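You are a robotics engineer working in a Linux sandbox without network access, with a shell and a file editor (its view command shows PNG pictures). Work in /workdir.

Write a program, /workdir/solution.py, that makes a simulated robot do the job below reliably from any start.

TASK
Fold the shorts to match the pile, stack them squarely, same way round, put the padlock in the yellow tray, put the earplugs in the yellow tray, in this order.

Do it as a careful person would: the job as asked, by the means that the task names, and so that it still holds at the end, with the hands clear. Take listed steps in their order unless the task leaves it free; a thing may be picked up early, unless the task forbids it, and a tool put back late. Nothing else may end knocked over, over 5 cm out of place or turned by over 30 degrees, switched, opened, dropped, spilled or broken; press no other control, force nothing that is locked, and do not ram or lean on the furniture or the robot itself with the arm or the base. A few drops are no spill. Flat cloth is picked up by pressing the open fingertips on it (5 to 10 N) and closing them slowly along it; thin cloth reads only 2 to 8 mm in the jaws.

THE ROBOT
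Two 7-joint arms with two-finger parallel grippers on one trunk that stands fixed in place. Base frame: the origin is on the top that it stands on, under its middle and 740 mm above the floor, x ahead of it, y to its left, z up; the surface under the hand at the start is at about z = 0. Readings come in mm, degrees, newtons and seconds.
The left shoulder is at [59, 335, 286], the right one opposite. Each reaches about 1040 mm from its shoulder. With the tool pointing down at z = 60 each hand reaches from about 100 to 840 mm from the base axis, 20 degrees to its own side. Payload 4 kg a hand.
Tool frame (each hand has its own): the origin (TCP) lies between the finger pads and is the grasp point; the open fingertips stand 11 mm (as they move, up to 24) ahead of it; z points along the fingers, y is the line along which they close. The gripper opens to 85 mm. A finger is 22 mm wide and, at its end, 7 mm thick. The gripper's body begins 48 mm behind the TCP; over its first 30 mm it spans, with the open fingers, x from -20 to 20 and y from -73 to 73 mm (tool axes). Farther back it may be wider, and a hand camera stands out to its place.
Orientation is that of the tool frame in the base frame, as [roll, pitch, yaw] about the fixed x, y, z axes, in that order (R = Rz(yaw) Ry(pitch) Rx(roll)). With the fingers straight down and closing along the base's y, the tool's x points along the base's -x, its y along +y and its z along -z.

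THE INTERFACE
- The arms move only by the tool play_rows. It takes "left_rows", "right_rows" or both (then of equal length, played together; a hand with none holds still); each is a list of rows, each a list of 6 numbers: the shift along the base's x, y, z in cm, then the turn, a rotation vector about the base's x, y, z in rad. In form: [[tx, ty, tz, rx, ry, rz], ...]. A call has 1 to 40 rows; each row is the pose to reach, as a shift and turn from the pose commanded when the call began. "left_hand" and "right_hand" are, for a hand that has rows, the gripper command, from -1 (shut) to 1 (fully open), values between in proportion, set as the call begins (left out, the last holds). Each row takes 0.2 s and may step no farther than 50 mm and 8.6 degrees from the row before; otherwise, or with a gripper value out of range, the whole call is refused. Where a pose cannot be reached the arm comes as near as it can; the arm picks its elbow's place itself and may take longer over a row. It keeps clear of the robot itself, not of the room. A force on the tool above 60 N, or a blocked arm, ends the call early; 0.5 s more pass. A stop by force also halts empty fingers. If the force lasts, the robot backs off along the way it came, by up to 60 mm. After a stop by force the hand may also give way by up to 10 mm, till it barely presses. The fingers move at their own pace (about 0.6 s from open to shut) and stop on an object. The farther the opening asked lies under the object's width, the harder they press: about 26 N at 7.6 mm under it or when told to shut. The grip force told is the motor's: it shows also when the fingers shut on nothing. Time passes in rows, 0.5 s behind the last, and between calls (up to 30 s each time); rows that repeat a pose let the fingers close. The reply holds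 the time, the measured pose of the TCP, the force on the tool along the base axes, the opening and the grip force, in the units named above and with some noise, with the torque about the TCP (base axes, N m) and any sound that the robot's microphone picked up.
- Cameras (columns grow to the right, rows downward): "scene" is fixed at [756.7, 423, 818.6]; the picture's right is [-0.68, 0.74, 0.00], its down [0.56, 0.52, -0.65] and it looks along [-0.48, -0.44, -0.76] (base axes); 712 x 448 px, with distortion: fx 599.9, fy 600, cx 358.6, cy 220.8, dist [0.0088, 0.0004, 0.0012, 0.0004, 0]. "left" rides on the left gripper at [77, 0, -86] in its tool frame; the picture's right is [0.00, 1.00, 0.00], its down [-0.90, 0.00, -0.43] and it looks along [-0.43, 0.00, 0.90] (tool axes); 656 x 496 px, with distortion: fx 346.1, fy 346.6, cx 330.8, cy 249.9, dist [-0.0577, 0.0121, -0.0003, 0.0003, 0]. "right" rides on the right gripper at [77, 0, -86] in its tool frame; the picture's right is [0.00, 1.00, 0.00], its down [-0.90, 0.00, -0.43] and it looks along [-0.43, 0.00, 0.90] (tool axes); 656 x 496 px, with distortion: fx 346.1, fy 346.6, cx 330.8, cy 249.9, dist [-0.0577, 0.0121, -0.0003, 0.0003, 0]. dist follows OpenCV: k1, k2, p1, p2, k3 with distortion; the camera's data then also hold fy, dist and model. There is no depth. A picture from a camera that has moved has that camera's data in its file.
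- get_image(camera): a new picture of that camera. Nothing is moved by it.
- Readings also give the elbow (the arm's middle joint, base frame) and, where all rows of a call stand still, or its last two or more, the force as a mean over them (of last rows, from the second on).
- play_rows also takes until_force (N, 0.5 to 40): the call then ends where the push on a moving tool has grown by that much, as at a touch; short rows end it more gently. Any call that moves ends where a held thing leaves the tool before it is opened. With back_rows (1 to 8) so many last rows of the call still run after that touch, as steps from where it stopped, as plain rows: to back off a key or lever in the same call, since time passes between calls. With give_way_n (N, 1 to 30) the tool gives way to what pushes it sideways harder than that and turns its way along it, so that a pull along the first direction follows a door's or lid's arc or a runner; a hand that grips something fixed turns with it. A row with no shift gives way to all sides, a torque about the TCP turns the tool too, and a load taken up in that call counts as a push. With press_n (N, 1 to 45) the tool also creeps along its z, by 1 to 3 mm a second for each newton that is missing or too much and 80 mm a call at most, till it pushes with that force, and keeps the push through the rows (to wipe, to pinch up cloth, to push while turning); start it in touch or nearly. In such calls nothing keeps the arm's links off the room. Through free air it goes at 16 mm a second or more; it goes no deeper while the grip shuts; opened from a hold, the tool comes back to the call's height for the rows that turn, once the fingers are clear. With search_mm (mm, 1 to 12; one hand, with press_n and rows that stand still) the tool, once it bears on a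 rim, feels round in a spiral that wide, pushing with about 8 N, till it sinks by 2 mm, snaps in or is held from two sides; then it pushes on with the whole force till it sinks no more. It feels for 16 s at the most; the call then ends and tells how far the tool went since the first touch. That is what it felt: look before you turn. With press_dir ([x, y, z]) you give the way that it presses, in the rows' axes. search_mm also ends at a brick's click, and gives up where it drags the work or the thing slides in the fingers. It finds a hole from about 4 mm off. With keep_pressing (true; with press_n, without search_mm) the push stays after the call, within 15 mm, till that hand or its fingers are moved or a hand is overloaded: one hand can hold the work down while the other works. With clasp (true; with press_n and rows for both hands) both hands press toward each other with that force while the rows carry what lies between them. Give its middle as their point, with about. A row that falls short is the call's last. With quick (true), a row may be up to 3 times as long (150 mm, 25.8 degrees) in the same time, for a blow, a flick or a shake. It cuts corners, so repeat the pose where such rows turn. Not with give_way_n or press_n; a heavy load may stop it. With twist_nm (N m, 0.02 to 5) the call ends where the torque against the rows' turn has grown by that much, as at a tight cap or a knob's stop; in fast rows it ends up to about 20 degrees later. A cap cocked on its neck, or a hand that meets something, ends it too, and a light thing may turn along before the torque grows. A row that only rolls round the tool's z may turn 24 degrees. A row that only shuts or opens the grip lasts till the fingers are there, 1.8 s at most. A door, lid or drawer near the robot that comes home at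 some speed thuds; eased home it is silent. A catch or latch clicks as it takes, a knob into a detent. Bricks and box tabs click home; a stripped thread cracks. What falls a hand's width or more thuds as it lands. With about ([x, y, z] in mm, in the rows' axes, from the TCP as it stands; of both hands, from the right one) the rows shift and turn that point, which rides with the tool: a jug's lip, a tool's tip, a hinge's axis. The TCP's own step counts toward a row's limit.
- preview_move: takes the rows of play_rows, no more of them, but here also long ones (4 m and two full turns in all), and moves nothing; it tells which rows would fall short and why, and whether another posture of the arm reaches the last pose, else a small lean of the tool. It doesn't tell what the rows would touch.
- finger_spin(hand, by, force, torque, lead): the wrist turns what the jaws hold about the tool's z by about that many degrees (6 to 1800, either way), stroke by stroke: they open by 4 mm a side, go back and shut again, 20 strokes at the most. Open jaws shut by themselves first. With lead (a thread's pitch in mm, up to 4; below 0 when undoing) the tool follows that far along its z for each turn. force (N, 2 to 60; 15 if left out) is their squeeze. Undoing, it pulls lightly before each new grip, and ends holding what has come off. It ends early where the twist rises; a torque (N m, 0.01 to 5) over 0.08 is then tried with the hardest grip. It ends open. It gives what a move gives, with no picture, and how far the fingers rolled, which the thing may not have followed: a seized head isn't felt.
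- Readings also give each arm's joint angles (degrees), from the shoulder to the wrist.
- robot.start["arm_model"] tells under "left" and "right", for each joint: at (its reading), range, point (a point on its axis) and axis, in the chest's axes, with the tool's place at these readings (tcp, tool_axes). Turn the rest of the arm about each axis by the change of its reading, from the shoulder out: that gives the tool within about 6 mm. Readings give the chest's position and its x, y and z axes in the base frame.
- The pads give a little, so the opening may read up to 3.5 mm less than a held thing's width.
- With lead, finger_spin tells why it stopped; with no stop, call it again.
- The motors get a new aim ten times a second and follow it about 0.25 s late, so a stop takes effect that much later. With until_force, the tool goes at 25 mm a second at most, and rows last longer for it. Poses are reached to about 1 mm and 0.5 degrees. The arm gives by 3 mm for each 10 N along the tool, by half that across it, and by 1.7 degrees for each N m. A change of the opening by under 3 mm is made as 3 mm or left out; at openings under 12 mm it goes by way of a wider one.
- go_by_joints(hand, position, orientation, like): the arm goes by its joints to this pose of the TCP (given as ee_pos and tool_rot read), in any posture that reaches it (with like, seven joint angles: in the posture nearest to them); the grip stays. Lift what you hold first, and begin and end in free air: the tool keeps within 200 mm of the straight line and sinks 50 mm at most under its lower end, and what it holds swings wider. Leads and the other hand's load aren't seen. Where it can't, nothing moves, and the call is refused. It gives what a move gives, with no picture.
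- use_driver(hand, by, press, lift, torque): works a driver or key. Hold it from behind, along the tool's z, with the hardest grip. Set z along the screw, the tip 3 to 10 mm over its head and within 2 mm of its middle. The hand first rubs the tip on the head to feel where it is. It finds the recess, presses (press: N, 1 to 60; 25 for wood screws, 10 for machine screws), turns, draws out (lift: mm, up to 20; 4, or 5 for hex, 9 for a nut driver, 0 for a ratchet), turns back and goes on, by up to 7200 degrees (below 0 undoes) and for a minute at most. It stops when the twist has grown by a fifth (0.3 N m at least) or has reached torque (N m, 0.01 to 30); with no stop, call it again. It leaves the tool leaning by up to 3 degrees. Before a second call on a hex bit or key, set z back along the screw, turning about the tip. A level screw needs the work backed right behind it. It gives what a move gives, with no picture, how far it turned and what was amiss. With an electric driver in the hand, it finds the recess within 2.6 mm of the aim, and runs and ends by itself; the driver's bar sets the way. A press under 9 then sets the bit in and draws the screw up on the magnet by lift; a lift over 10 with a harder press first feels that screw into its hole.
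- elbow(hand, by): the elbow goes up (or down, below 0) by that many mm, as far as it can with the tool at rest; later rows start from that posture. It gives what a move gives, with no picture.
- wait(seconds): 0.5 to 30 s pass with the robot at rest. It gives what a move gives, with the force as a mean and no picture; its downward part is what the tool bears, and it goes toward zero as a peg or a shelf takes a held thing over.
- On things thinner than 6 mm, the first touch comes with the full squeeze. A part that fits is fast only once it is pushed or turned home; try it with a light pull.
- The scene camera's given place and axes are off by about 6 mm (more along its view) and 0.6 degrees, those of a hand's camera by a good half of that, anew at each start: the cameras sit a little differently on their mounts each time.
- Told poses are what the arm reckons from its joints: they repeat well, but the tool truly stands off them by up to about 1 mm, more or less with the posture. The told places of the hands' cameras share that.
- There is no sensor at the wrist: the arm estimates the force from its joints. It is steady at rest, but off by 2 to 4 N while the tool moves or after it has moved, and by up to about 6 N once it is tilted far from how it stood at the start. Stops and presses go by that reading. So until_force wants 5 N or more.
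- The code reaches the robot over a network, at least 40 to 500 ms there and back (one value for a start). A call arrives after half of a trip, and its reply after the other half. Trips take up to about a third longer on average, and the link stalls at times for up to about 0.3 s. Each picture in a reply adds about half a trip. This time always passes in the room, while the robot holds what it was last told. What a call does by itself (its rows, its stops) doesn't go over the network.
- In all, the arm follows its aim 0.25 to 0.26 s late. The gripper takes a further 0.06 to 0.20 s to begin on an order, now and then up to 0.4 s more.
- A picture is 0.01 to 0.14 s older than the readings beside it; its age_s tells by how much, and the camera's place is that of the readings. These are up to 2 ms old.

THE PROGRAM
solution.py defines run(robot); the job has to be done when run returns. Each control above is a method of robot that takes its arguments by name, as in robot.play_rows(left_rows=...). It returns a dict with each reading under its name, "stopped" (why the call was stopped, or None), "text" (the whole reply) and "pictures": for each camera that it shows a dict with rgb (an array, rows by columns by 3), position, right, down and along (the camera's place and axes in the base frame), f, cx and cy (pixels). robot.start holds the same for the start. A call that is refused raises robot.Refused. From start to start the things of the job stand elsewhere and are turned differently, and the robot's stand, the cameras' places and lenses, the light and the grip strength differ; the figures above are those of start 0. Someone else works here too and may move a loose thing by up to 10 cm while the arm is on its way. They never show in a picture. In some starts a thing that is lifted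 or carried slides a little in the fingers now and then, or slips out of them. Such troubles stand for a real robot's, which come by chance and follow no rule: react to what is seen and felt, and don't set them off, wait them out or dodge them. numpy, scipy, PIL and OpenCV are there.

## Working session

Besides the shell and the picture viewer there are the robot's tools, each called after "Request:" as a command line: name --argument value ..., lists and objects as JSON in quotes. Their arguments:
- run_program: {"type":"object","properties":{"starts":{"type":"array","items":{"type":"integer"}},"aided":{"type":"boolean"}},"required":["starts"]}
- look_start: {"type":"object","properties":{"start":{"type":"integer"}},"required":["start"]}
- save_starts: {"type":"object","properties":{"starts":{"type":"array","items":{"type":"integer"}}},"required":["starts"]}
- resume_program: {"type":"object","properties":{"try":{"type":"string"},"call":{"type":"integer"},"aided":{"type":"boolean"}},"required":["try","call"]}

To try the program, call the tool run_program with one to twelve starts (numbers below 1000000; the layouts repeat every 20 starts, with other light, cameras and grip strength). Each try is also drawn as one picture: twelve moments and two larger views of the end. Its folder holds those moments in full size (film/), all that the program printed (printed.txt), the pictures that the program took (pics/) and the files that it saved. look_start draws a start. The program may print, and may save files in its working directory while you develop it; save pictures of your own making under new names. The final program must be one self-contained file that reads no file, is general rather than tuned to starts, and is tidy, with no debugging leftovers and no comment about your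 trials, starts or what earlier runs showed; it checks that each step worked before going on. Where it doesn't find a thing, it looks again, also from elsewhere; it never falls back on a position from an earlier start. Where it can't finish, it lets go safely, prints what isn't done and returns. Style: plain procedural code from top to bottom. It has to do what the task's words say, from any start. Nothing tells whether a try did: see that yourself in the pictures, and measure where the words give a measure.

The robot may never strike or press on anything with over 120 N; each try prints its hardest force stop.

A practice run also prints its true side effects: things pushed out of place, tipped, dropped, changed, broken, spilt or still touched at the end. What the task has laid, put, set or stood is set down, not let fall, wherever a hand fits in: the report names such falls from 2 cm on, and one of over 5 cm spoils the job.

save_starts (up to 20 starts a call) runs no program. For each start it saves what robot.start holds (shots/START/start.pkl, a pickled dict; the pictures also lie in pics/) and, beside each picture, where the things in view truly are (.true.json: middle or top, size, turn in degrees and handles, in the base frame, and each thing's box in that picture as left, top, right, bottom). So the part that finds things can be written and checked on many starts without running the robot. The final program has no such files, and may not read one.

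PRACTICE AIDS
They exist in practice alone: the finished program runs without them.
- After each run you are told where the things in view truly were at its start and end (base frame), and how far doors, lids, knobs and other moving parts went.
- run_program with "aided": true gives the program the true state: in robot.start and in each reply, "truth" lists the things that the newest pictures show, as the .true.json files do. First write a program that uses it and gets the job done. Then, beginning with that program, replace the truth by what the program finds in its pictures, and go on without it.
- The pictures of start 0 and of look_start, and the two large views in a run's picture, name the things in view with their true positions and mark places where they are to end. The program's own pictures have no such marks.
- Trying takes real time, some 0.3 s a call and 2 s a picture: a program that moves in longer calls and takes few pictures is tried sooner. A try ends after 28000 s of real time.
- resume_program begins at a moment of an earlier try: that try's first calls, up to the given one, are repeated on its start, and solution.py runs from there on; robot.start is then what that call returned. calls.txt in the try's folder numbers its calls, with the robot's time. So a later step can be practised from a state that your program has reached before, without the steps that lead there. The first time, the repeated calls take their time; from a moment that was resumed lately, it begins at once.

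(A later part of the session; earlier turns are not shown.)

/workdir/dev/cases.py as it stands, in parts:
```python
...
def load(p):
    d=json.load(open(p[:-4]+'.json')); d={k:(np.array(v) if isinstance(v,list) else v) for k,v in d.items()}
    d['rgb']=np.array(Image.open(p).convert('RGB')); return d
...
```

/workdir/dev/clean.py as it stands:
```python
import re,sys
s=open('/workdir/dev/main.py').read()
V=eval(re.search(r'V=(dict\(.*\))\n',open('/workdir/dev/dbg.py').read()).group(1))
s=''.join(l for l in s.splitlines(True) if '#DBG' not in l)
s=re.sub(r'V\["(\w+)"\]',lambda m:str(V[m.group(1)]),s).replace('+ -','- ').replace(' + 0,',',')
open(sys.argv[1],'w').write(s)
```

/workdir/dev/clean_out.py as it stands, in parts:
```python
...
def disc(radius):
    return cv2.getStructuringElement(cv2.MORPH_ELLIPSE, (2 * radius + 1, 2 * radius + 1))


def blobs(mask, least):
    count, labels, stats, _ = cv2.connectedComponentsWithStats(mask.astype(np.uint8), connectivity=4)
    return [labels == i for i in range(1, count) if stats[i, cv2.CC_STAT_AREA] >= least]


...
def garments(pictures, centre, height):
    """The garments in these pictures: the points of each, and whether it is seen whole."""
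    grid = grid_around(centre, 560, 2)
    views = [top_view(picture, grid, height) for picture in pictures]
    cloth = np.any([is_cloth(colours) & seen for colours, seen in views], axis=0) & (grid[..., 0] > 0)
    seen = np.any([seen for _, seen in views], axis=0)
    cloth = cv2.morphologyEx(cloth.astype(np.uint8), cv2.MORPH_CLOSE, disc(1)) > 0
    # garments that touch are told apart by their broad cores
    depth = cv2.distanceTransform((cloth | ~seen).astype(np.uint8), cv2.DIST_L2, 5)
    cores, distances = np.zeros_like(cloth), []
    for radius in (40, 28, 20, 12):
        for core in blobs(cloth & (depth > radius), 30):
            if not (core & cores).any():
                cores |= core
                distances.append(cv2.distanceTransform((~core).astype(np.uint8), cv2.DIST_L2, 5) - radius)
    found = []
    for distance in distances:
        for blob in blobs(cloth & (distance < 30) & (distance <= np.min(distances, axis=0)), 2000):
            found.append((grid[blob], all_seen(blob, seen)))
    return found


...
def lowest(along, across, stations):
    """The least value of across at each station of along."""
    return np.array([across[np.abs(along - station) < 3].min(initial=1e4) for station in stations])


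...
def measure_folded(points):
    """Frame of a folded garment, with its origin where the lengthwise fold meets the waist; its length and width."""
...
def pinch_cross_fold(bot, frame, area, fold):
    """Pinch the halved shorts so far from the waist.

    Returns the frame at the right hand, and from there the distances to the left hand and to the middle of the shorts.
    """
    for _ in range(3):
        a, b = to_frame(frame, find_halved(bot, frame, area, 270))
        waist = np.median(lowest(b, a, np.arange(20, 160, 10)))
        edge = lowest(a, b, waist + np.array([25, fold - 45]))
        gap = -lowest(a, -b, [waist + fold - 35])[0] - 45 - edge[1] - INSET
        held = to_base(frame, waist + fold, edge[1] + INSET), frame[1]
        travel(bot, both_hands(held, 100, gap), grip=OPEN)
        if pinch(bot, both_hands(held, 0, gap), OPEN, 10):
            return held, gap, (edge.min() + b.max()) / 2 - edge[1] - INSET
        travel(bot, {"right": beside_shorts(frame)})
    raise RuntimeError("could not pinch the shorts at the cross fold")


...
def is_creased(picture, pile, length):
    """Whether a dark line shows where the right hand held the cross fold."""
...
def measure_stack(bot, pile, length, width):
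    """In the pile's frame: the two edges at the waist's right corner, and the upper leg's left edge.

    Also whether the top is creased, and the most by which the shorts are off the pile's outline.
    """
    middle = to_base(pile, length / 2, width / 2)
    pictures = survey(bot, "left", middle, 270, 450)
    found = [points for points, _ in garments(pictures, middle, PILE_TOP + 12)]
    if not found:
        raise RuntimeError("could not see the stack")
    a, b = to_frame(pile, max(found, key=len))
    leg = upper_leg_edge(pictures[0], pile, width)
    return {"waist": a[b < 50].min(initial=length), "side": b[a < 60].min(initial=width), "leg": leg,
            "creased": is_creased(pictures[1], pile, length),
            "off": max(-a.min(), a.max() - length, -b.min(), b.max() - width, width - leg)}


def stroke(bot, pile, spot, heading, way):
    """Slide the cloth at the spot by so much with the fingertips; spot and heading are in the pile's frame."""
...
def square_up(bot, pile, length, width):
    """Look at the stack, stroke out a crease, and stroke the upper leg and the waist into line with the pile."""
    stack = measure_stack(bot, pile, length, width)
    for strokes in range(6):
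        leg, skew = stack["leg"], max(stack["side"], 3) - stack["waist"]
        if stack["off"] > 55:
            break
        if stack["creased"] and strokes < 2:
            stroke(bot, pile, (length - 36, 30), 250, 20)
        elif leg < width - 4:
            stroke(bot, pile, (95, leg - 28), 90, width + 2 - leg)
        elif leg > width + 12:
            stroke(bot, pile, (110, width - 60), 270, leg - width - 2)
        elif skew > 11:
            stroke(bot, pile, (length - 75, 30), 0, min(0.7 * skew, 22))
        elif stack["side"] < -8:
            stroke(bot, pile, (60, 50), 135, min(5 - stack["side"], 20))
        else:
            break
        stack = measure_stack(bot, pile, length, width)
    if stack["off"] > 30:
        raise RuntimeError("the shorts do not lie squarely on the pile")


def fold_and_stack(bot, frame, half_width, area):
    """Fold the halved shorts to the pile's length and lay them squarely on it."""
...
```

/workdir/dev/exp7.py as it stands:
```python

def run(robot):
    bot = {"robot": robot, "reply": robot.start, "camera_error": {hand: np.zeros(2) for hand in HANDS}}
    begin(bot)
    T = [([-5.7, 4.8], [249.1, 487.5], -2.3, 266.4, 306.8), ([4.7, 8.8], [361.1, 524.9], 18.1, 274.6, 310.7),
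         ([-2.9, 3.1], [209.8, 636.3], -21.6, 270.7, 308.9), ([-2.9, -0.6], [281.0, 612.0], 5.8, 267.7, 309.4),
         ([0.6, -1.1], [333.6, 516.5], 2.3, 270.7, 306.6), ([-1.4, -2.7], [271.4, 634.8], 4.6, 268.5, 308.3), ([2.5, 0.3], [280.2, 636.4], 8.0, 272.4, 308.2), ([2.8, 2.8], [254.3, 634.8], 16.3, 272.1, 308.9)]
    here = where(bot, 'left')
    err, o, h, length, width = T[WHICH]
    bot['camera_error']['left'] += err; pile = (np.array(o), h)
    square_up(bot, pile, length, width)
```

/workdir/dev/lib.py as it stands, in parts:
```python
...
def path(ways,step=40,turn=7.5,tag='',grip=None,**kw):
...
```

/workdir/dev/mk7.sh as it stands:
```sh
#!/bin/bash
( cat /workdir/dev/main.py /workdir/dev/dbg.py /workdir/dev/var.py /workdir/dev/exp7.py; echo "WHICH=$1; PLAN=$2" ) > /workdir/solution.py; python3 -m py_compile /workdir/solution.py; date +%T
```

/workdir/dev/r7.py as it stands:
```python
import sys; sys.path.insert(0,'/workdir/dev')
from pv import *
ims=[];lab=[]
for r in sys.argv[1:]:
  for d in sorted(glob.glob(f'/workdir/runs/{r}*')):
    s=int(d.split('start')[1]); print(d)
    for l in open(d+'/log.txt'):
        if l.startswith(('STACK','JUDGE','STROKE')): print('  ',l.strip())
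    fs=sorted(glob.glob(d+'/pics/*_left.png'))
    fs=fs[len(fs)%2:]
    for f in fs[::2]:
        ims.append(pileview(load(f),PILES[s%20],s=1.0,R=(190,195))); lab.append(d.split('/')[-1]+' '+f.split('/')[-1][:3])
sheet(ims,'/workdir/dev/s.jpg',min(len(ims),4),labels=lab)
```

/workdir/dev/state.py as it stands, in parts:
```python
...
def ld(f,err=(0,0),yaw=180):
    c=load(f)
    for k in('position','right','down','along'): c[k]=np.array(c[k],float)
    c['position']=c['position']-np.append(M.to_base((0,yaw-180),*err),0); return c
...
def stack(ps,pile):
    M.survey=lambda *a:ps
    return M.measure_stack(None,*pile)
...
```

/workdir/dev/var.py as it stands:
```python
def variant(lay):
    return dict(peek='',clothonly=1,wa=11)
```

View /workdir/dev/s.jpg

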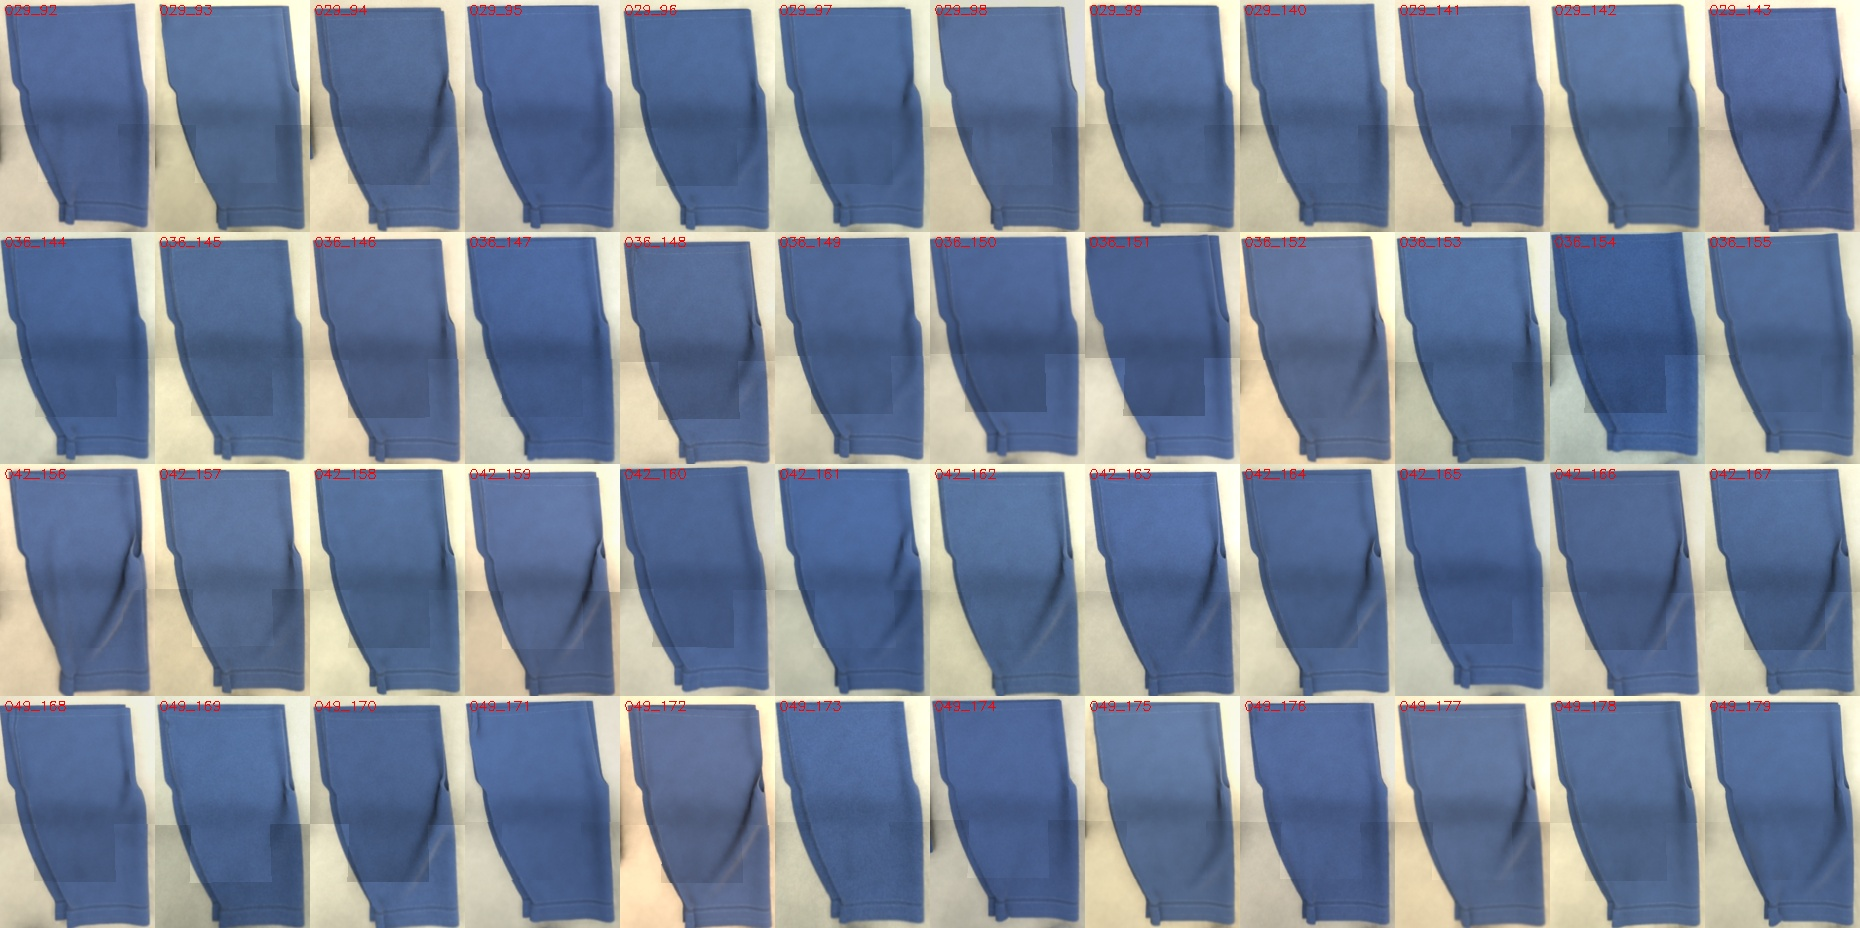

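```bash
cd /workdir && cp dev/main.py dev/main_049.py && python3 - <<'EOF'
s=open('/workdir/dev/main.py').read()
def rep(old,new):
    global s
    assert s.count(old)==1,old; s=s.replace(old,new)
rep('''    cloth = cv2.morphologyEx(cloth.astype(np.uint8), cv2.MORPH_CLOSE, disc(1)) > 0
''','''    cloth = cv2.morphologyEx(cloth.astype(np.uint8), cv2.MORPH_CLOSE, disc(1)) > 0
    # small holes are the sheen on a ridge
    cloth = ~np.any(blobs(~cloth, 500), axis=0)
''')
rep('waist = np.median(lowest(b, a, np.arange(20, 160, 10)))','waist = np.percentile(lowest(b, a, np.arange(20, 160, 10)), 25)')
rep('''    """In the pile's frame: the two edges at the waist's right corner, and the upper leg's left edge.
''','''    """In the pile's frame: the waist's edge at both ends, the right edge at the waist, and the upper leg's left edge.
''')
rep('''    return {"waist": a[b < 50].min(initial=length), "side": b[a < 60].min(initial=width), "leg": leg,
            "creased": is_creased(pictures[1], pile, length),
''','''    return {"waist": (a[b < 50].min(initial=length), a[b > 130].min(initial=length)),
            "side": b[a < 60].min(initial=width), "leg": leg, "creased": is_creased(pictures[1], pile, length),
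''')
rep('''        leg, skew = stack["leg"], max(stack["side"], 3) - stack["waist"]
''','''        leg, (waist_right, waist_left) = stack["leg"], stack["waist"]
        skew = max(stack["side"], 3) - waist_right
''')
rep('''        elif skew > 11:
''','''        elif waist_left < min(waist_right, -10):
            stroke(bot, pile, (length - 75, 180), 0, min(-waist_left, 22))
        elif skew > 11:
''')
rep('''        raise RuntimeError("the shorts do not lie squarely on the pile")
''','''        raise RuntimeError("the shorts do not lie squarely on the pile")
    if stack["off"] > 18:
        print(f"Not quite neat: the shorts are {stack['off']:.0f} mm off the pile's outline.")
''')
open('/workdir/dev/main.py','w').write(s)
s=open('/workdir/dev/exp7.py').read()
open('/workdir/dev/exp7.py','w').write(s.replace('272.1, 308.9)]','272.1, 308.9), ([-3.9, -1.4], [257.0, 627.6], 2.3, 268.5, 308.6)]'))
EOF
sed -i 's/wa=11/wa=16/; s/fa=-5/fa=-6/' dev/dbg.py; sed -i 's/,wa=11//' dev/var.py; python3 dev/clean.py dev/clean_out.py; awk 'length>120' dev/clean_out.py
python3 - <<'EOF'
import sys; sys.path.insert(0,'/workdir/dev')
from state import *; import clean_out as N, pickle
for r in ('029','036','042','049'):
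  out=[]
  for d in sorted(glob.glob(f'/workdir/runs/{r}*'),key=lambda d:int(d.split('start')[1])):
    err=pickle.load(open('/tmp/st_'+d.split('/')[-1]+'.pkl','rb'))[0]
    fs=sorted(glob.glob(d+'/pics/*_left.png')); num=[int(f.split('/')[-1][:3]) for f in fs]
    i=next(k for k in range(2,len(fs)) if num[k]-num[k-1]>8)
    ps=[ld(f,err,270) for f in fs[i+2:i+4]]; pp=[ld(f,err,270) for f in fs[i+4:i+6]]; res=[]
    for L in (M,N):
        P=max([p for p,w in L.garments(ps,np.array((420,250)),8) if p[:,1].mean()<520],key=len)
        prof=L.lowest(P[:,1]-P[:,1].min()-5,P[:,0],np.arange(20,160,10))
        Q=max([p for p,w in L.garments(pp,np.array((420,700)),25) if p[:,1].mean()>520],key=len); f=L.measure_folded(Q)
        res.append((np.median(prof) if L is M else np.percentile(prof,25),len(P),np.r_[f[0][0],f[0][1],f[1:]]))
    out.append(f"{d[-3:]} {res[0][0]:.0f}>{res[1][0]:.0f} +{res[1][1]-res[0][1]} p{np.abs(res[0][2]-res[1][2]).max():.1f}")
  print(r,' | '.join(out))
EOF
grep -n get_image runs/049_start172/calls.txt | awk -F: '{print $1}' | head -20 | tr '\n' ' '
```

```text
029 t92 136>134 +0 p0.0 | t93 124>122 +0 p0.0 | t94 128>128 +0 p0.0 | t95 128>126 +0 p0.0 | t96 130>128 +0 p0.0 | t97 130>128 +0 p0.0 | t98 128>126 +0 p0.0 | t99 130>128 +0 p0.0 | 140 130>128 +0 p0.0 | 141 134>130 +0 p0.0 | 142 128>126 +0 p0.0 | 143 124>122 +0 p0.0
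036 144 130>130 +0 p0.0 | 145 132>130 +0 p0.0 | 146 128>126 +0 p0.0 | 147 124>122 +0 p0.0 | 148 128>126 +0 p0.0 | 149 128>128 +0 p0.0 | 150 135>132 +0 p0.0 | 151 124>124 +0 p0.0 | 152 126>124 +0 p0.0 | 153 124>124 +0 p0.0 | 154 134>132 +0 p0.0 | 155 136>134 +0 p0.0
042 156 122>120 +0 p0.0 | 157 130>130 +0 p0.0 | 158 126>126 +0 p0.0 | 159 122>120 +0 p0.0 | 160 126>124 +0 p0.0 | 161 123>122 +0 p0.0 | 162 120>120 +0 p0.0 | 163 122>120 +0 p0.0 | 164 121>120 +0 p0.0 | 165 132>130 +0 p0.0 | 166 120>118 +0 p0.0 | 167 124>122 +0 p0.0
049 168 128>126 +0 p0.0 | 169 122>120 +0 p0.0 | 170 122>120 +0 p0.0 | 171 128>128 +0 p0.0 | 172 151>114 +2571 p0.0 | 173 126>124 +0 p0.0 | 174 132>130 +0 p0.0 | 175 128>128 +0 p0.0 | 176 130>130 +0 p0.0 | 177 124>122 +0 p0.0 | 178 120>120 +0 p0.0 | 179 127>126 +0 p0.0
4 6 8 9 19 21 23 25 27 29 31 33 55 57 63 65 71 73 79 81 
```

```bash
cd /workdir && dev/mk7.sh 8 "[]"
```

```text
13:02:14
```

Request:
resume_program --try "049_start172" --call 53 --aided true

```text
start 172: the program ran to its end; ended at 199 s after 52 calls; force stops 0; side effects: none; picture: runs/050_start172/film.png
truly, at the start (base frame, mm): blue work shorts middle [372.0, 295.0, 3.0], its own corners (two of the hem, then the upper outer ends) [[610.0, -22.0, 7.0], [610.0, 612.0, 7.0], [130.0, 493.0, 7.0], [131.0, 100.0, 11.0]], the middle of its top edge [130.0, 295.0, 2.0], 100% lying open; padlock middle [554.0, -108.0, 9.0], turned 1.0 degrees; issue tray top [380.0, -95.0, 4.0], turned 90.0 degrees; earplugs middle [403.0, -260.0, 10.0], turned 161.0 degrees; yellow tray middle [380.0, -95.0, 13.0], turned 90.0 degrees
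truly, at the end (base frame, mm): blue work shorts middle [410.0, 772.0, 41.0], its own corners (two of the hem, then the upper outer ends) [[351.0, 908.0, 33.0], [334.0, 938.0, 34.0], [226.0, 804.0, 29.0], [283.0, 832.0, 64.0]], the middle of its top edge [254.0, 667.0, 66.0], 33% lying open; padlock middle [554.0, -108.0, 9.0], turned 1.0 degrees; issue tray top [380.0, -95.0, 4.0], turned 90.0 degrees; earplugs middle [403.0, -260.0, 10.0], turned 161.0 degrees; folded blue shorts middle [391.0, 786.0, 24.0], turned 93.0 degrees; folded blue shorts middle [394.0, 791.0, 8.0], turned 91.0 degrees; yellow tray middle [380.0, -95.0, 13.0], turned 90.0 degrees
Not quite neat: the shorts are 23 mm off the pile's outline.
```

```bash
cd /workdir && cp dev/clean_049.py solution.py; python3 dev/r7.py 050
```

```text
/workdir/runs/050_start172
   STACK -39.0 1.0 5.0 -5.0 front -34 side 5 leg -2 True
   JUDGE [-35,123,33] [-51,153,33] [-170,26,7] [-172,30,45] [-170,-150,41] [1,-18,40] top 65.0 corners [-171,40] [-169,-154] [135,-128] [121,132]
   STROKE [232.  30.] 250 20
   STACK -37.0 1.0 2.0 -5.0 front -33 side 5 leg -2 False
   JUDGE [-35,124,33] [-51,154,33] [-170,27,5] [-170,30,46] [-171,-149,35] [0,-19,40] top 59.0 corners [-170,40] [-169,-153] [133,-136] [109,145]
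   STROKE [194. 180.] 0 22
   STACK -33.0 8.0 3.0 -4.0 front -33 side 10 leg -2 False
   JUDGE [-34,123,33] [-49,155,34] [-168,33,19] [-150,41,56] [-168,-138,47] [6,-18,40] top 63.0 corners [-49,155] [-169,-145] [138,-139] [121,137]
   STROKE [194.  30.] 0 22
   STACK -27.0 11.0 -4.0 -4.0 front -17 side -4 leg -1 False
   JUDGE [-34,124,33] [-49,155,34] [-168,23,26] [-143,20,65] [-149,-152,58] [10,-21,40] top 67.0 corners [-49,155] [-151,-157] [146,-138] [121,138]
   STROKE [194. 180.] 0 22
   STACK -27.0 15.0 2.0 -3.0 front -16 side 2 leg -1 False
   JUDGE [-33,124,33] [-48,155,34] [-168,23,27] [-129,30,65] [-147,-142,62] [13,-19,40] top 68.0 corners [-48,155] [-153,-148] [147,-139] [140,123]
   STROKE [194. 180.] 0 22
   STACK -23.0 18.0 6.0 -3.0 front -16 side 9 leg -1 False
   JUDGE [-33,124,33] [-48,156,34] [-164,28,29] [-117,43,64] [-145,-126,66] [16,-16,41] top 71.0 corners [-48,156] [-154,-136] [148,-138] [138,126]
   STROKE [194. 180.] 0 22
   STACK -22.0 23.0 8.0 -2.0 front -15 side 11 leg -1 False
   JUDGE [-34,124,33] [-49,155,34] [-164,27,29] [-105,52,64] [-143,-112,66] [18,-15,41] top 73.0 corners [-49,155] [-153,-131] [144,-143] [139,126]
```

View /workdir/dev/s.jpg

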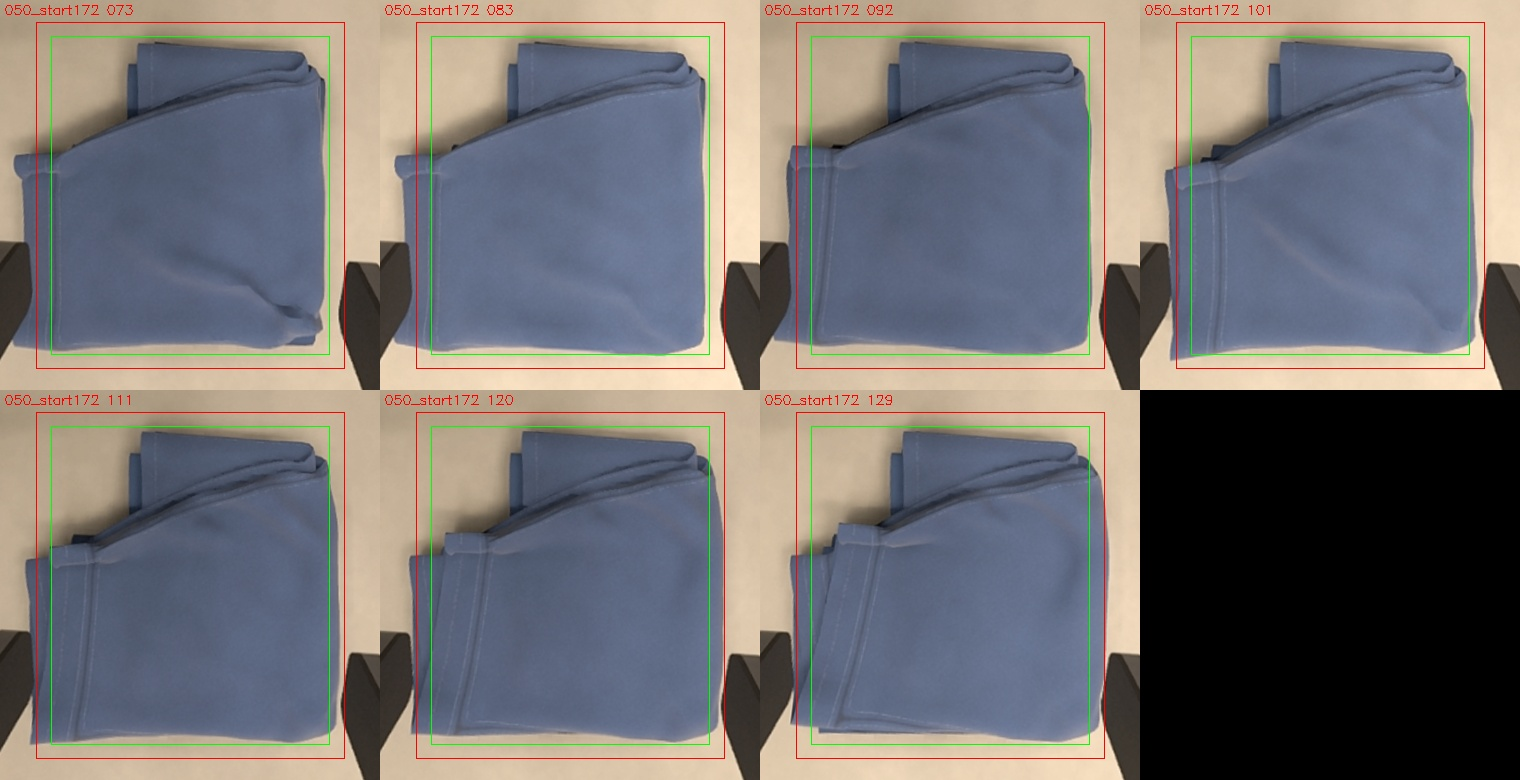

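```bash
cd /workdir && diff dev/main_049.py dev/main.py; ls runs | tail -5
```

```text
257a258,259
>     # small holes are the sheen on a ridge
>     cloth = ~np.any(blobs(~cloth, 500), axis=0)
573c575
<         waist = np.median(lowest(b, a, np.arange(20, 160, 10)))
---
>         waist = np.percentile(lowest(b, a, np.arange(20, 160, 10)), 25)
660c662
<     """In the pile's frame: the two edges at the waist's right corner, and the upper leg's left edge.
---
>     """In the pile's frame: the waist's edge at both ends, the right edge at the waist, and the upper leg's left edge.
673,674c675,676
<     return {"waist": a[b < 50].min(initial=length), "side": b[a < 60].min(initial=width), "leg": leg,
<             "creased": is_creased(pictures[1], pile, length),
---
>     return {"waist": (a[b < 50].min(initial=length), a[b > 130].min(initial=length)),
>             "side": b[a < 60].min(initial=width), "leg": leg, "creased": is_creased(pictures[1], pile, length),
693c695,696
<         leg, skew = stack["leg"], max(stack["side"], 3) - stack["waist"]
---
>         leg, (waist_right, waist_left) = stack["leg"], stack["waist"]
>         skew = max(stack["side"], 3) - waist_right
701a705,706
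>         elif waist_left < min(waist_right, -10):
>             stroke(bot, pile, (length - 75, 180), 0, min(-waist_left, 22))
710a716,717
>     if stack["off"] > 18:
>         print(f"Not quite neat: the shorts are {stack['off']:.0f} mm off the pile's outline.")
049_start176
049_start177
049_start178
049_start179
050_start172
```

```bash
cd /workdir && python3 - <<'E'
s=open('dev/main.py').read()
o=open('dev/main_049.py').read()
print(o.splitlines()[659]); print(o.splitlines()[672]); print(o.splitlines()[673]); print(o.splitlines()[692])
ol=o.splitlines(); sl=s.splitlines()
# replace
s=s.replace('''    """In the pile's frame: the waist's edge at both ends, the right edge at the waist, and the upper leg's left edge.''', ol[659])
s=s.replace('''    return {"waist": (a[b < 50].min(initial=length), a[b > 130].min(initial=length)),
            "side": b[a < 60].min(initial=width), "leg": leg, "creased": is_creased(pictures[1], pile, length),''', ol[672]+"\n"+ol[673])
s=s.replace('''        leg, (waist_right, waist_left) = stack["leg"], stack["waist"]
        skew = max(stack["side"], 3) - waist_right''', ol[692])
s=s.replace('''        elif waist_left < min(waist_right, -10):
            stroke(bot, pile, (length - 75, 180), 0, min(-waist_left, 22))
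''','')
open('dev/main.py','w').write(s)
E
diff dev/main_049.py dev/main.py; python3 dev/clean.py /workdir/solution.py; cp solution.py dev/clean_051.py; awk 'length>120' solution.py; python3 -m py_compile solution.py; diff dev/clean_049.py solution.py; wc -l solution.py
```

```text
    """In the pile's frame: the two edges at the waist's right corner, and the upper leg's left edge.
    return {"waist": a[b < 50].min(initial=length), "side": b[a < 60].min(initial=width), "leg": leg,
            "creased": is_creased(pictures[1], pile, length),
        leg, skew = stack["leg"], max(stack["side"], 3) - stack["waist"]
257a258,259
>     # small holes are the sheen on a ridge
>     cloth = ~np.any(blobs(~cloth, 500), axis=0)
573c575
<         waist = np.median(lowest(b, a, np.arange(20, 160, 10)))
---
>         waist = np.percentile(lowest(b, a, np.arange(20, 160, 10)), 25)
710a713,714
>     if stack["off"] > 18:
>         print(f"Not quite neat: the shorts are {stack['off']:.0f} mm off the pile's outline.")
252a253,254
>     # small holes are the sheen on a ridge
>     cloth = ~np.any(blobs(~cloth, 500), axis=0)
471c473
<             "right": pose(to_base(frame, 11, half["waist"] - 38), 14, heading + 180, -20 * unit(heading))}
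---
>             "right": pose(to_base(frame, 16, half["waist"] - 38), 14, heading + 180, -20 * unit(heading))}
563c565
<         waist = np.median(lowest(b, a, np.arange(20, 160, 10)))
---
>         waist = np.percentile(lowest(b, a, np.arange(20, 160, 10)), 25)
690a693,694
>     if stack["off"] > 18:
>         print(f"Not quite neat: the shorts are {stack['off']:.0f} mm off the pile's outline.")
697c701
<     fold = length - 5
---
>     fold = length - 6
851 solution.py
```

```bash
cd /workdir && cat solution.py | sed -n 1,420p
```

```text
"""Fold the shorts and stack them on the pile, then put the padlock and the earplugs in the yellow tray.

The shorts are folded right half over left with a hand on each corner. Both hands then pinch
them across the middle, lift them so that they hang double, and lay them down legs first.
The left hand draws them the rest of the way onto the pile, presses the fold flat,
and strokes them into line where its camera shows them off the pile's edges.

Lengths are in mm and angles in degrees, in the base frame.
A pose is [x, y, z of the shut fingertips, yaw, lean of the fingers toward +x, lean toward +y].
A frame is (origin, heading). A garment's frame has a from the waist toward the legs, b to the left.
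"""
import cv2
import numpy as np
from scipy.spatial.transform import Rotation

HANDS = ("left", "right")
SHOULDER = {"left": np.array([60, 335, 286]), "right": np.array([60, -335, 286])}
FINGERS_DOWN = Rotation.from_euler("xyz", [180, 0, 180], degrees=True)
TIP = 23                    # shut fingertips ahead of the TCP
CAMERA = [77, 0, -86]       # hand camera in the tool frame
WRIST = 310                 # wrist behind the TCP
WRIST_SPAN = (300, 715)     # distances from shoulder to wrist at which an arm moves well
OPEN = 85
DOWN = [0, 0, -1]

PILE_TOP = 32
LOW = PILE_TOP + 14         # height at which the cross fold is let go
INSET = 38                  # from the lengthwise fold to the right hand's pinch at the cross fold
SLACK = 18                  # how much the hands close in while they carry the shorts
GIVE = 7                    # how far fingertips slide before the cloth follows
TRAY = {"hues": [(38, 75)], "size": (150, 115), "height": 25}
TRAY_FLOOR = 4
THINGS = {"padlock": {"hues": [(-25, 6)], "size": (38, 30), "height": 17},      # its red body
          "earplugs": {"hues": [(8, 36), (8, 75)], "size": (55, 36), "height": 20}}  # orange, yellowish in glare
SHACKLE = 35                # how far it stands out from the padlock's body
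GRIP_LOW = 3                # height of the fingertips in a grip on the open table
GRIP_HIGH = 28              # and in a grip over the tray's rim
LIFT = 45                   # by which a thing just clears the rim


# ---------------------------------------------------------------- geometry

def unit(heading):
    return np.array([np.cos(np.radians(heading)), np.sin(np.radians(heading))])


def heading_of(vector):
    return np.degrees(np.arctan2(vector[1], vector[0]))


def wrap(angle, period=360):
    return (angle + period / 2) % period - period / 2


def to_base(frame, a, b):
    origin, heading = frame
    return origin + a * unit(heading) + b * unit(heading + 90)


def to_frame(frame, points):
    origin, heading = frame
    return (points - origin) @ unit(heading), (points - origin) @ unit(heading + 90)


def pose(xy, z, yaw, lean=(0, 0)):
    return np.array([*xy, z, yaw, *lean], float)


def shifted(q, xy=(0, 0), z=0):
    return q + pose(xy, z, 0)


def lean_rotation(lean):
    return Rotation.from_rotvec(np.radians([lean[1], -lean[0], 0]))


def tool_of(q):
    """TCP position and rotation of a pose."""
    rotation = lean_rotation(q[4:]) * Rotation.from_euler("z", q[3], degrees=True) * FINGERS_DOWN
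    return q[:3] - rotation.apply([0, 0, TIP]), rotation


def wrist_of(hand, q):
    """The wrist as seen from the shoulder."""
    position, rotation = tool_of(q)
    return position - rotation.apply([0, 0, WRIST]) - SHOULDER[hand]


def span(hand, q):
    return np.linalg.norm(wrist_of(hand, q))


def reachable(hand, q, toward=None, most=70):
    """The pose with as much more lean, along the given heading, as the arm needs to get there."""
    if toward is None:
        toward = heading_of(q[:2] - SHOULDER[hand][:2])
    more = pose((0, 0), 0, 0, unit(toward)) * (1 if span(hand, q) > WRIST_SPAN[0] else -1)
    for _ in range(most):
        if WRIST_SPAN[0] <= span(hand, q) <= WRIST_SPAN[1]:
            break
        q = q + more
    return q


# ---------------------------------------------------------------- motion

def measured_tool(bot, hand):
    reply = bot["reply"]
    return np.array(reply[hand + "_ee_pos"], float), Rotation.from_euler("xyz", reply[hand + "_tool_rot"], degrees=True)


def where(bot, hand):
    position, rotation = measured_tool(bot, hand)
    along = rotation.apply([0, 0, 1])
    lean = unit(heading_of(along)) * np.degrees(np.arccos(np.clip(-along[2], -1, 1)))
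    yaw = (lean_rotation(lean).inv() * rotation * FINGERS_DOWN.inv()).as_euler("zyx", degrees=True)[0]
    return np.array([*(position + TIP * along), yaw, *lean])


def opening(bot, hand):
    return bot["reply"][hand + "_opening"]


def play(bot, rows, grip, **options):
    """One call of play_rows; grip is an opening in mm. Returns why it stopped, or None."""
    for hand in rows:
        options[hand + "_rows"] = np.array(rows[hand], float).tolist()
        if grip is not None:
            options[hand + "_hand"] = float(np.clip(2 * grip / OPEN - 1, -1, 1))
    bot["reply"] = bot["robot"].play_rows(**options)
    return bot["reply"]["stopped"]


def stay(bot, hands, rows, grip=None, **options):
    return play(bot, {hand: np.zeros((rows, 6)) for hand in hands}, grip, **options)


def last_joint(bot, hand, q, turn):
    """About what the last joint, counted like the yaw, will read at q if the hand turns by so much."""
    swing = heading_of(wrist_of(hand, q)) - heading_of(wrist_of(hand, where(bot, hand)))
    return bot["reply"][hand + "_joint angles"][6] * (-1 if hand == "left" else 1) + turn - swing


def move(bot, ways, step=45, grip=None, **options):
    """Lead each hand in ways through its poses, all in step. Returns why it stopped, or None."""
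    ways = {hand: np.array(way, ndmin=2) for hand, way in ways.items()}
    for hand, way in ways.items():
        way[:, 3] = np.unwrap(way[:, 3], period=360)
        start = where(bot, hand)
        turn = wrap(way[0, 3] - start[3])
        if abs(turn) > 20:
            turn = min(turn, turn - 360, turn + 360, key=lambda by: abs(last_joint(bot, hand, way[0], by)))
        start[3] = way[0, 3] - turn
        ways[hand] = np.vstack([start, way])
    legs = np.abs([np.diff(way, axis=0) for way in ways.values()])
    length = np.linalg.norm(legs[..., :3], axis=2) + TIP * np.radians(np.linalg.norm(legs[..., 4:], axis=2))
    counts = np.ceil(np.maximum(length / step, np.linalg.norm(legs[..., 3:], axis=2) / 6.8).max(axis=0) + 1e-6)
    marks = [(leg, k / count) for leg, count in enumerate(counts) for k in range(1, int(count) + 1)]
    for first in range(0, len(marks), 40):
        rows = {}
        for hand, way in ways.items():
            here, facing = measured_tool(bot, hand)
            tools = [tool_of(way[leg] + part * (way[leg + 1] - way[leg])) for leg, part in marks[first:first + 40]]
            rows[hand] = [[*(place - here) / 10, *(rotation * facing.inv()).as_rotvec()] for place, rotation in tools]
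        stopped = play(bot, rows, grip, **options)
        if stopped:
            return stopped
    return None


def travel(bot, ways, step=45, grip=None):
    """A move that has to run to its end."""
    stopped = move(bot, ways, step, grip)
    if stopped:
        raise RuntimeError("a move was stopped: " + str(stopped))


def take_posture(bot, hand, q):
    """Go to the pose by the joints, with the elbow up and toward the hand. Later moves keep to that posture."""
    position, rotation = tool_of(q)
    bearing, side = heading_of(wrist_of(hand, q)), -1 if hand == "left" else 1
    like = [side * bearing, 30, 0, 90, 0, 60, side * wrap(q[3] - 180 - bearing)]
    try:
        bot["reply"] = bot["robot"].go_by_joints(hand=hand, position=position.tolist(), like=np.array(like).tolist(),
                                                 orientation=rotation.as_euler("xyz", degrees=True).tolist())
    except bot["robot"].Refused:
        travel(bot, {hand: q})


# ---------------------------------------------------------------- pictures

def snap(bot, hand):
    """A picture from the hand's camera, with its place corrected as far as its error is known."""
    bot["reply"] = {**bot["reply"], **bot["robot"].get_image(camera=hand)}
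    picture = bot["reply"]["pictures"][hand]
    error = to_base((0, where(bot, hand)[3] - 180), *bot["camera_error"][hand])
    return {**picture, "position": picture["position"] - np.append(error, 0)}


def calibrate(bot, hand, first, second):
    """Learn how far the camera is off, from where one thing seemed to lie when seen with a yaw of 180 and of 270."""
    error = np.linalg.solve([[1, 1], [-1, 1]], first - second)
    if np.linalg.norm(error) < 20:
        bot["camera_error"][hand] += error


def grid_around(centre, half, step):
    ticks = np.arange(-half, half + step / 2, step)
    return np.dstack(np.meshgrid(centre[0] + ticks, centre[1] + ticks, indexing="ij"))


def top_view(picture, grid, height):
    """A hand camera's colours at the grid's points on a level plane, and which of them it sees clear of the fingers."""
    rays = np.dstack([grid, np.full(grid.shape[:2], height)]) - picture["position"]
    depth = np.maximum(rays @ picture["along"], 1e-3)
    x = np.clip(rays @ picture["right"] / depth, -1.3, 1.3)
    y = np.clip(rays @ picture["down"] / depth, -1.3, 1.3)
    k1, k2, p1, p2, k3 = picture.get("dist", np.zeros(5))
    r2 = x * x + y * y
    scale = 1 + r2 * (k1 + r2 * (k2 + r2 * k3))
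    column = (x * scale + 2 * p1 * x * y + p2 * (r2 + 2 * x * x)) * picture["f"] + picture["cx"]
    row = (y * scale + 2 * p2 * x * y + p1 * (r2 + 2 * y * y)) * picture.get("fy", picture["f"]) + picture["cy"]
    rgb = cv2.GaussianBlur(np.asarray(picture["rgb"], np.float32), (0, 0), 0.8)
    seen = (column > 1) & (column < rgb.shape[1] - 2) & (row > 1) & (y < np.where(np.abs(x) < 0.19, 0.35, 0.09))
    return cv2.remap(rgb, column.astype(np.float32), row.astype(np.float32), cv2.INTER_LINEAR), seen


def disc(radius):
    return cv2.getStructuringElement(cv2.MORPH_ELLIPSE, (2 * radius + 1, 2 * radius + 1))


def blobs(mask, least):
    count, labels, stats, _ = cv2.connectedComponentsWithStats(mask.astype(np.uint8), connectivity=4)
    return [labels == i for i in range(1, count) if stats[i, cv2.CC_STAT_AREA] >= least]


def all_seen(blob, seen):
    return bool(seen[cv2.dilate(blob.astype(np.uint8), disc(3)) > 0].all())


def is_cloth(colours):
    red, blue = colours[..., 0], colours[..., 2]
    return (blue - red) > 0.1 * (blue + red + 30)


def garments(pictures, centre, height):
    """The garments in these pictures: the points of each, and whether it is seen whole."""
    grid = grid_around(centre, 560, 2)
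    views = [top_view(picture, grid, height) for picture in pictures]
    cloth = np.any([is_cloth(colours) & seen for colours, seen in views], axis=0) & (grid[..., 0] > 0)
    seen = np.any([seen for _, seen in views], axis=0)
    cloth = cv2.morphologyEx(cloth.astype(np.uint8), cv2.MORPH_CLOSE, disc(1)) > 0
    # small holes are the sheen on a ridge
    cloth = ~np.any(blobs(~cloth, 500), axis=0)
    # garments that touch are told apart by their broad cores
    depth = cv2.distanceTransform((cloth | ~seen).astype(np.uint8), cv2.DIST_L2, 5)
    cores, distances = np.zeros_like(cloth), []
    for radius in (40, 28, 20, 12):
        for core in blobs(cloth & (depth > radius), 30):
            if not (core & cores).any():
                cores |= core
                distances.append(cv2.distanceTransform((~core).astype(np.uint8), cv2.DIST_L2, 5) - radius)
    found = []
    for distance in distances:
        for blob in blobs(cloth & (distance < 30) & (distance <= np.min(distances, axis=0)), 2000):
            found.append((grid[blob], all_seen(blob, seen)))
    return found


def view_pose(hand, xy, height, yaw, lean):
    """The pose that brings the hand's camera to that height over xy, or as near as the arm reaches."""
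    q = pose(xy, height, yaw, lean * unit(yaw + 180))
    position, rotation = tool_of(q)
    offset = q[:3] - position - rotation.apply(CAMERA)
    q = shifted(q, offset[:2], offset[2])
    for _ in range(150):
        if span(hand, q) <= WRIST_SPAN[1]:
            break
        q = shifted(q, -5 * unit(heading_of(wrist_of(hand, q))))
    return q


def survey(bot, hand, spot, yaw, height):
    """Two pictures that together show a wide stretch of the table round the spot."""
    over = spot + 0.2 * height * unit(yaw + 180)
    over[0] = np.clip(over[0], 400, 600)
    pictures = []
    for lean in (16, -10):
        travel(bot, {hand: view_pose(hand, over, height, yaw, lean)}, grip=OPEN)
        pictures.append(snap(bot, hand))
    return pictures


def find_garment(bot, name, guess, height, yaw, y_range):
    """The points of the largest garment within y_range, looked for till it is seen whole."""
    spot = np.array(guess, float)
    for elsewhere in ([0, 150], [0, -150], [80, 0], [0, 0]):
        found = garments(survey(bot, "left", spot, yaw, 450), spot, height)
        found = [(points, whole) for points, whole in found if y_range[0] < points[:, 1].mean() < y_range[1]]
        if not found:
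            spot = np.add(guess, elsewhere)
            continue
        points, whole = max(found, key=lambda garment: len(garment[0]))
        if whole:
            return points
        spot = (points.min(axis=0) + points.max(axis=0)) / 2
    raise RuntimeError(f"could not get a clear view of the {name}")


def lowest(along, across, stations):
    """The least value of across at each station of along."""
    return np.array([across[np.abs(along - station) < 3].min(initial=1e4) for station in stations])


def measure_flat(points):
    """Frame, length, and half widths at waist and hem of the shorts as they lie open."""
    waist, hem = [np.array([points[np.argmax(points @ [end, side])] for side in (-1, 1)]) for end in (-1, 1)]
    axis = hem.mean(axis=0) - waist.mean(axis=0)
    half = {"waist": np.linalg.norm(waist[1] - waist[0]) / 2, "hem": np.linalg.norm(hem[1] - hem[0]) / 2}
    if half["waist"] > half["hem"] or abs(heading_of(axis)) > 25:
        raise RuntimeError("the shorts do not lie open with their waist toward the robot")
    return (waist.mean(axis=0), heading_of(axis)), np.linalg.norm(axis), half


def measure_folded(points):
    """Frame of a folded garment, with its origin where the lengthwise fold meets the waist; its length and width."""
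    heading = wrap(cv2.minAreaRect(points.astype(np.float32))[2], 90)
    along, across = np.arange(20, 230, 10), np.arange(20, 160, 10)
    for _ in range(3):
        a, b = to_frame((0, heading), points)
        rise = lowest(a - a.min(), b, along)
        heading += np.degrees(np.arctan(np.median(rise[10:] - rise[:-10]) / 100))
    a, b = to_frame((0, heading), points)
    side = np.median(lowest(a - a.min(), b, along))
    waist = np.median(lowest(b - side, a, across))
    end = -np.median(lowest(b - side, -a, across + 50))
    return (to_base((0, heading), waist, side), heading), end - waist, b.max() - side


def edge_near_corner(picture, frame, a, b, end):
    """The place on the right edge, 20 mm from the corner near a, b. end is 1 at the hem, -1 at the waist."""
    grid = grid_around(to_base(frame, a, b), 70, 1)
    found = blobs(is_cloth(top_view(picture, grid, 5)[0]), 1000)
    if not found:
        return None
    along, across = to_frame(frame, grid[max(found, key=np.sum)])
    station = along[np.argmax(end * along - across)] - 20 * end
    edge = np.array([station, lowest(along, across, [station])[0]])
    return edge if np.linalg.norm(edge - [a, b]) < 30 else None


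def table_colour(picture):
    pixels = np.asarray(picture["rgb"], np.float32)[:250:4, ::4].reshape(-1, 3)
    pale = pixels[pixels.min(axis=1) >= 0.65 * pixels.max(axis=1)]
    return np.median(pale[pale.sum(axis=1) >= np.percentile(pale.sum(axis=1), 60)], axis=0)


def colour_masks(picture, grid, kind):
    """Where the picture shows each of the kind's hues, what it sees at all, and where it shows thin dark lines."""
    colours, seen = top_view(picture, grid, kind["height"])
    hue, saturation, value = cv2.split(cv2.cvtColor(colours / table_colour(picture), cv2.COLOR_RGB2HSV))
    vivid = (saturation > 0.25) & (value > 0.15) & seen
    if kind is THINGS["earplugs"]:
        # red blurs into orange where it borders on yellow
        red = vivid & (saturation > 0.4) & (np.abs(wrap(hue)) < 6)
        vivid &= cv2.dilate(cv2.erode(red.astype(np.uint8), disc(2)), disc(7)) == 0
    masks = [vivid & (low < wrap(hue)) & (wrap(hue) < high) for low, high in kind["hues"]]
    masks = [cv2.morphologyEx(mask.astype(np.uint8), cv2.MORPH_CLOSE, disc(2)) for mask in masks]
    without_fringes = [cv2.morphologyEx(mask, cv2.MORPH_OPEN, disc(4)) for mask in masks]
    lines = cv2.morphologyEx(value, cv2.MORPH_BLACKHAT, disc(4)) * (saturation < 0.4) * seen
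    return masks + without_fringes, seen, lines


def spot_thing(picture, centre, half, kind):
    """The patch of the kind's colour that is nearest to its size, as a dict, or None."""
    grid = grid_around(centre, half, 1)
    masks, seen, lines = colour_masks(picture, grid, kind)
    found = []
    for blob in [blob for mask in masks for blob in blobs(mask, 120)]:
        hull = cv2.convexHull(grid[blob].astype(np.float32))
        middle, size, heading = cv2.minAreaRect(hull)
        fill = cv2.contourArea(hull) / max(size[0] * size[1], 1)
        if size[0] < size[1]:
            size, heading = size[::-1], heading + 90
        found.append({"body": np.array(middle), "frame": (np.array(middle), heading), "size": np.array(size),
                      "outline": hull[:, 0], "whole": all_seen(blob, seen),
                      "misfit": np.abs(np.subtract(size, kind["size"])).max() + 40 * max(0.92 - fill, 0)})
    thing = min(found, key=lambda thing: thing["misfit"], default=None)
    if thing and kind is THINGS["padlock"]:
        # its frame takes in the shackle and points along it
        middle, heading = thing["frame"]
        steel = {}
        for turn in (0, 90, 180, 270):
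            a, b = to_frame((middle, heading + turn), grid)
            steel[turn] = lines[(a > 21) & (a < 46) & (np.abs(b) < 15)].sum()
        turn = max(steel, key=steel.get)
        thing["frame"] = (middle + SHACKLE / 2 * unit(heading + turn), heading + turn)
        thing["size"] = thing["size"][::-1 if turn % 180 else 1] + [SHACKLE, 0]
    return thing


def close_look(bot, kind, spot, height, yaw):
    """Look straight down on the thing near the spot, following it till it is seen whole. None if it is not there."""
    for aside in (0, 0, 40, -40):
        over = spot + 0.22 * height * unit(yaw + 180) + aside * unit(yaw + 90)
        travel(bot, {"right": view_pose("right", over, height, yaw, 0)}, grip=OPEN)
        thing = spot_thing(snap(bot, "right"), spot, 0.8 * height, kind)
        if thing is None:
            return None
        near = np.linalg.norm(thing["body"] - spot) < 0.15 * height
        if near and thing["whole"] and thing["misfit"] < 0.05 * kind["size"][0] + 5:
            break
        spot = thing["body"]
    return thing if thing["whole"] and thing["misfit"] < 24 else None


def find_thing(bot, name, kind, guess=None):
    """Find a coloured thing with the right hand's camera: at the guess if there is one, else all over its side."""
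    height = 300 if kind is TRAY else 230
    thing = None if guess is None else close_look(bot, kind, guess, height, 180)
```

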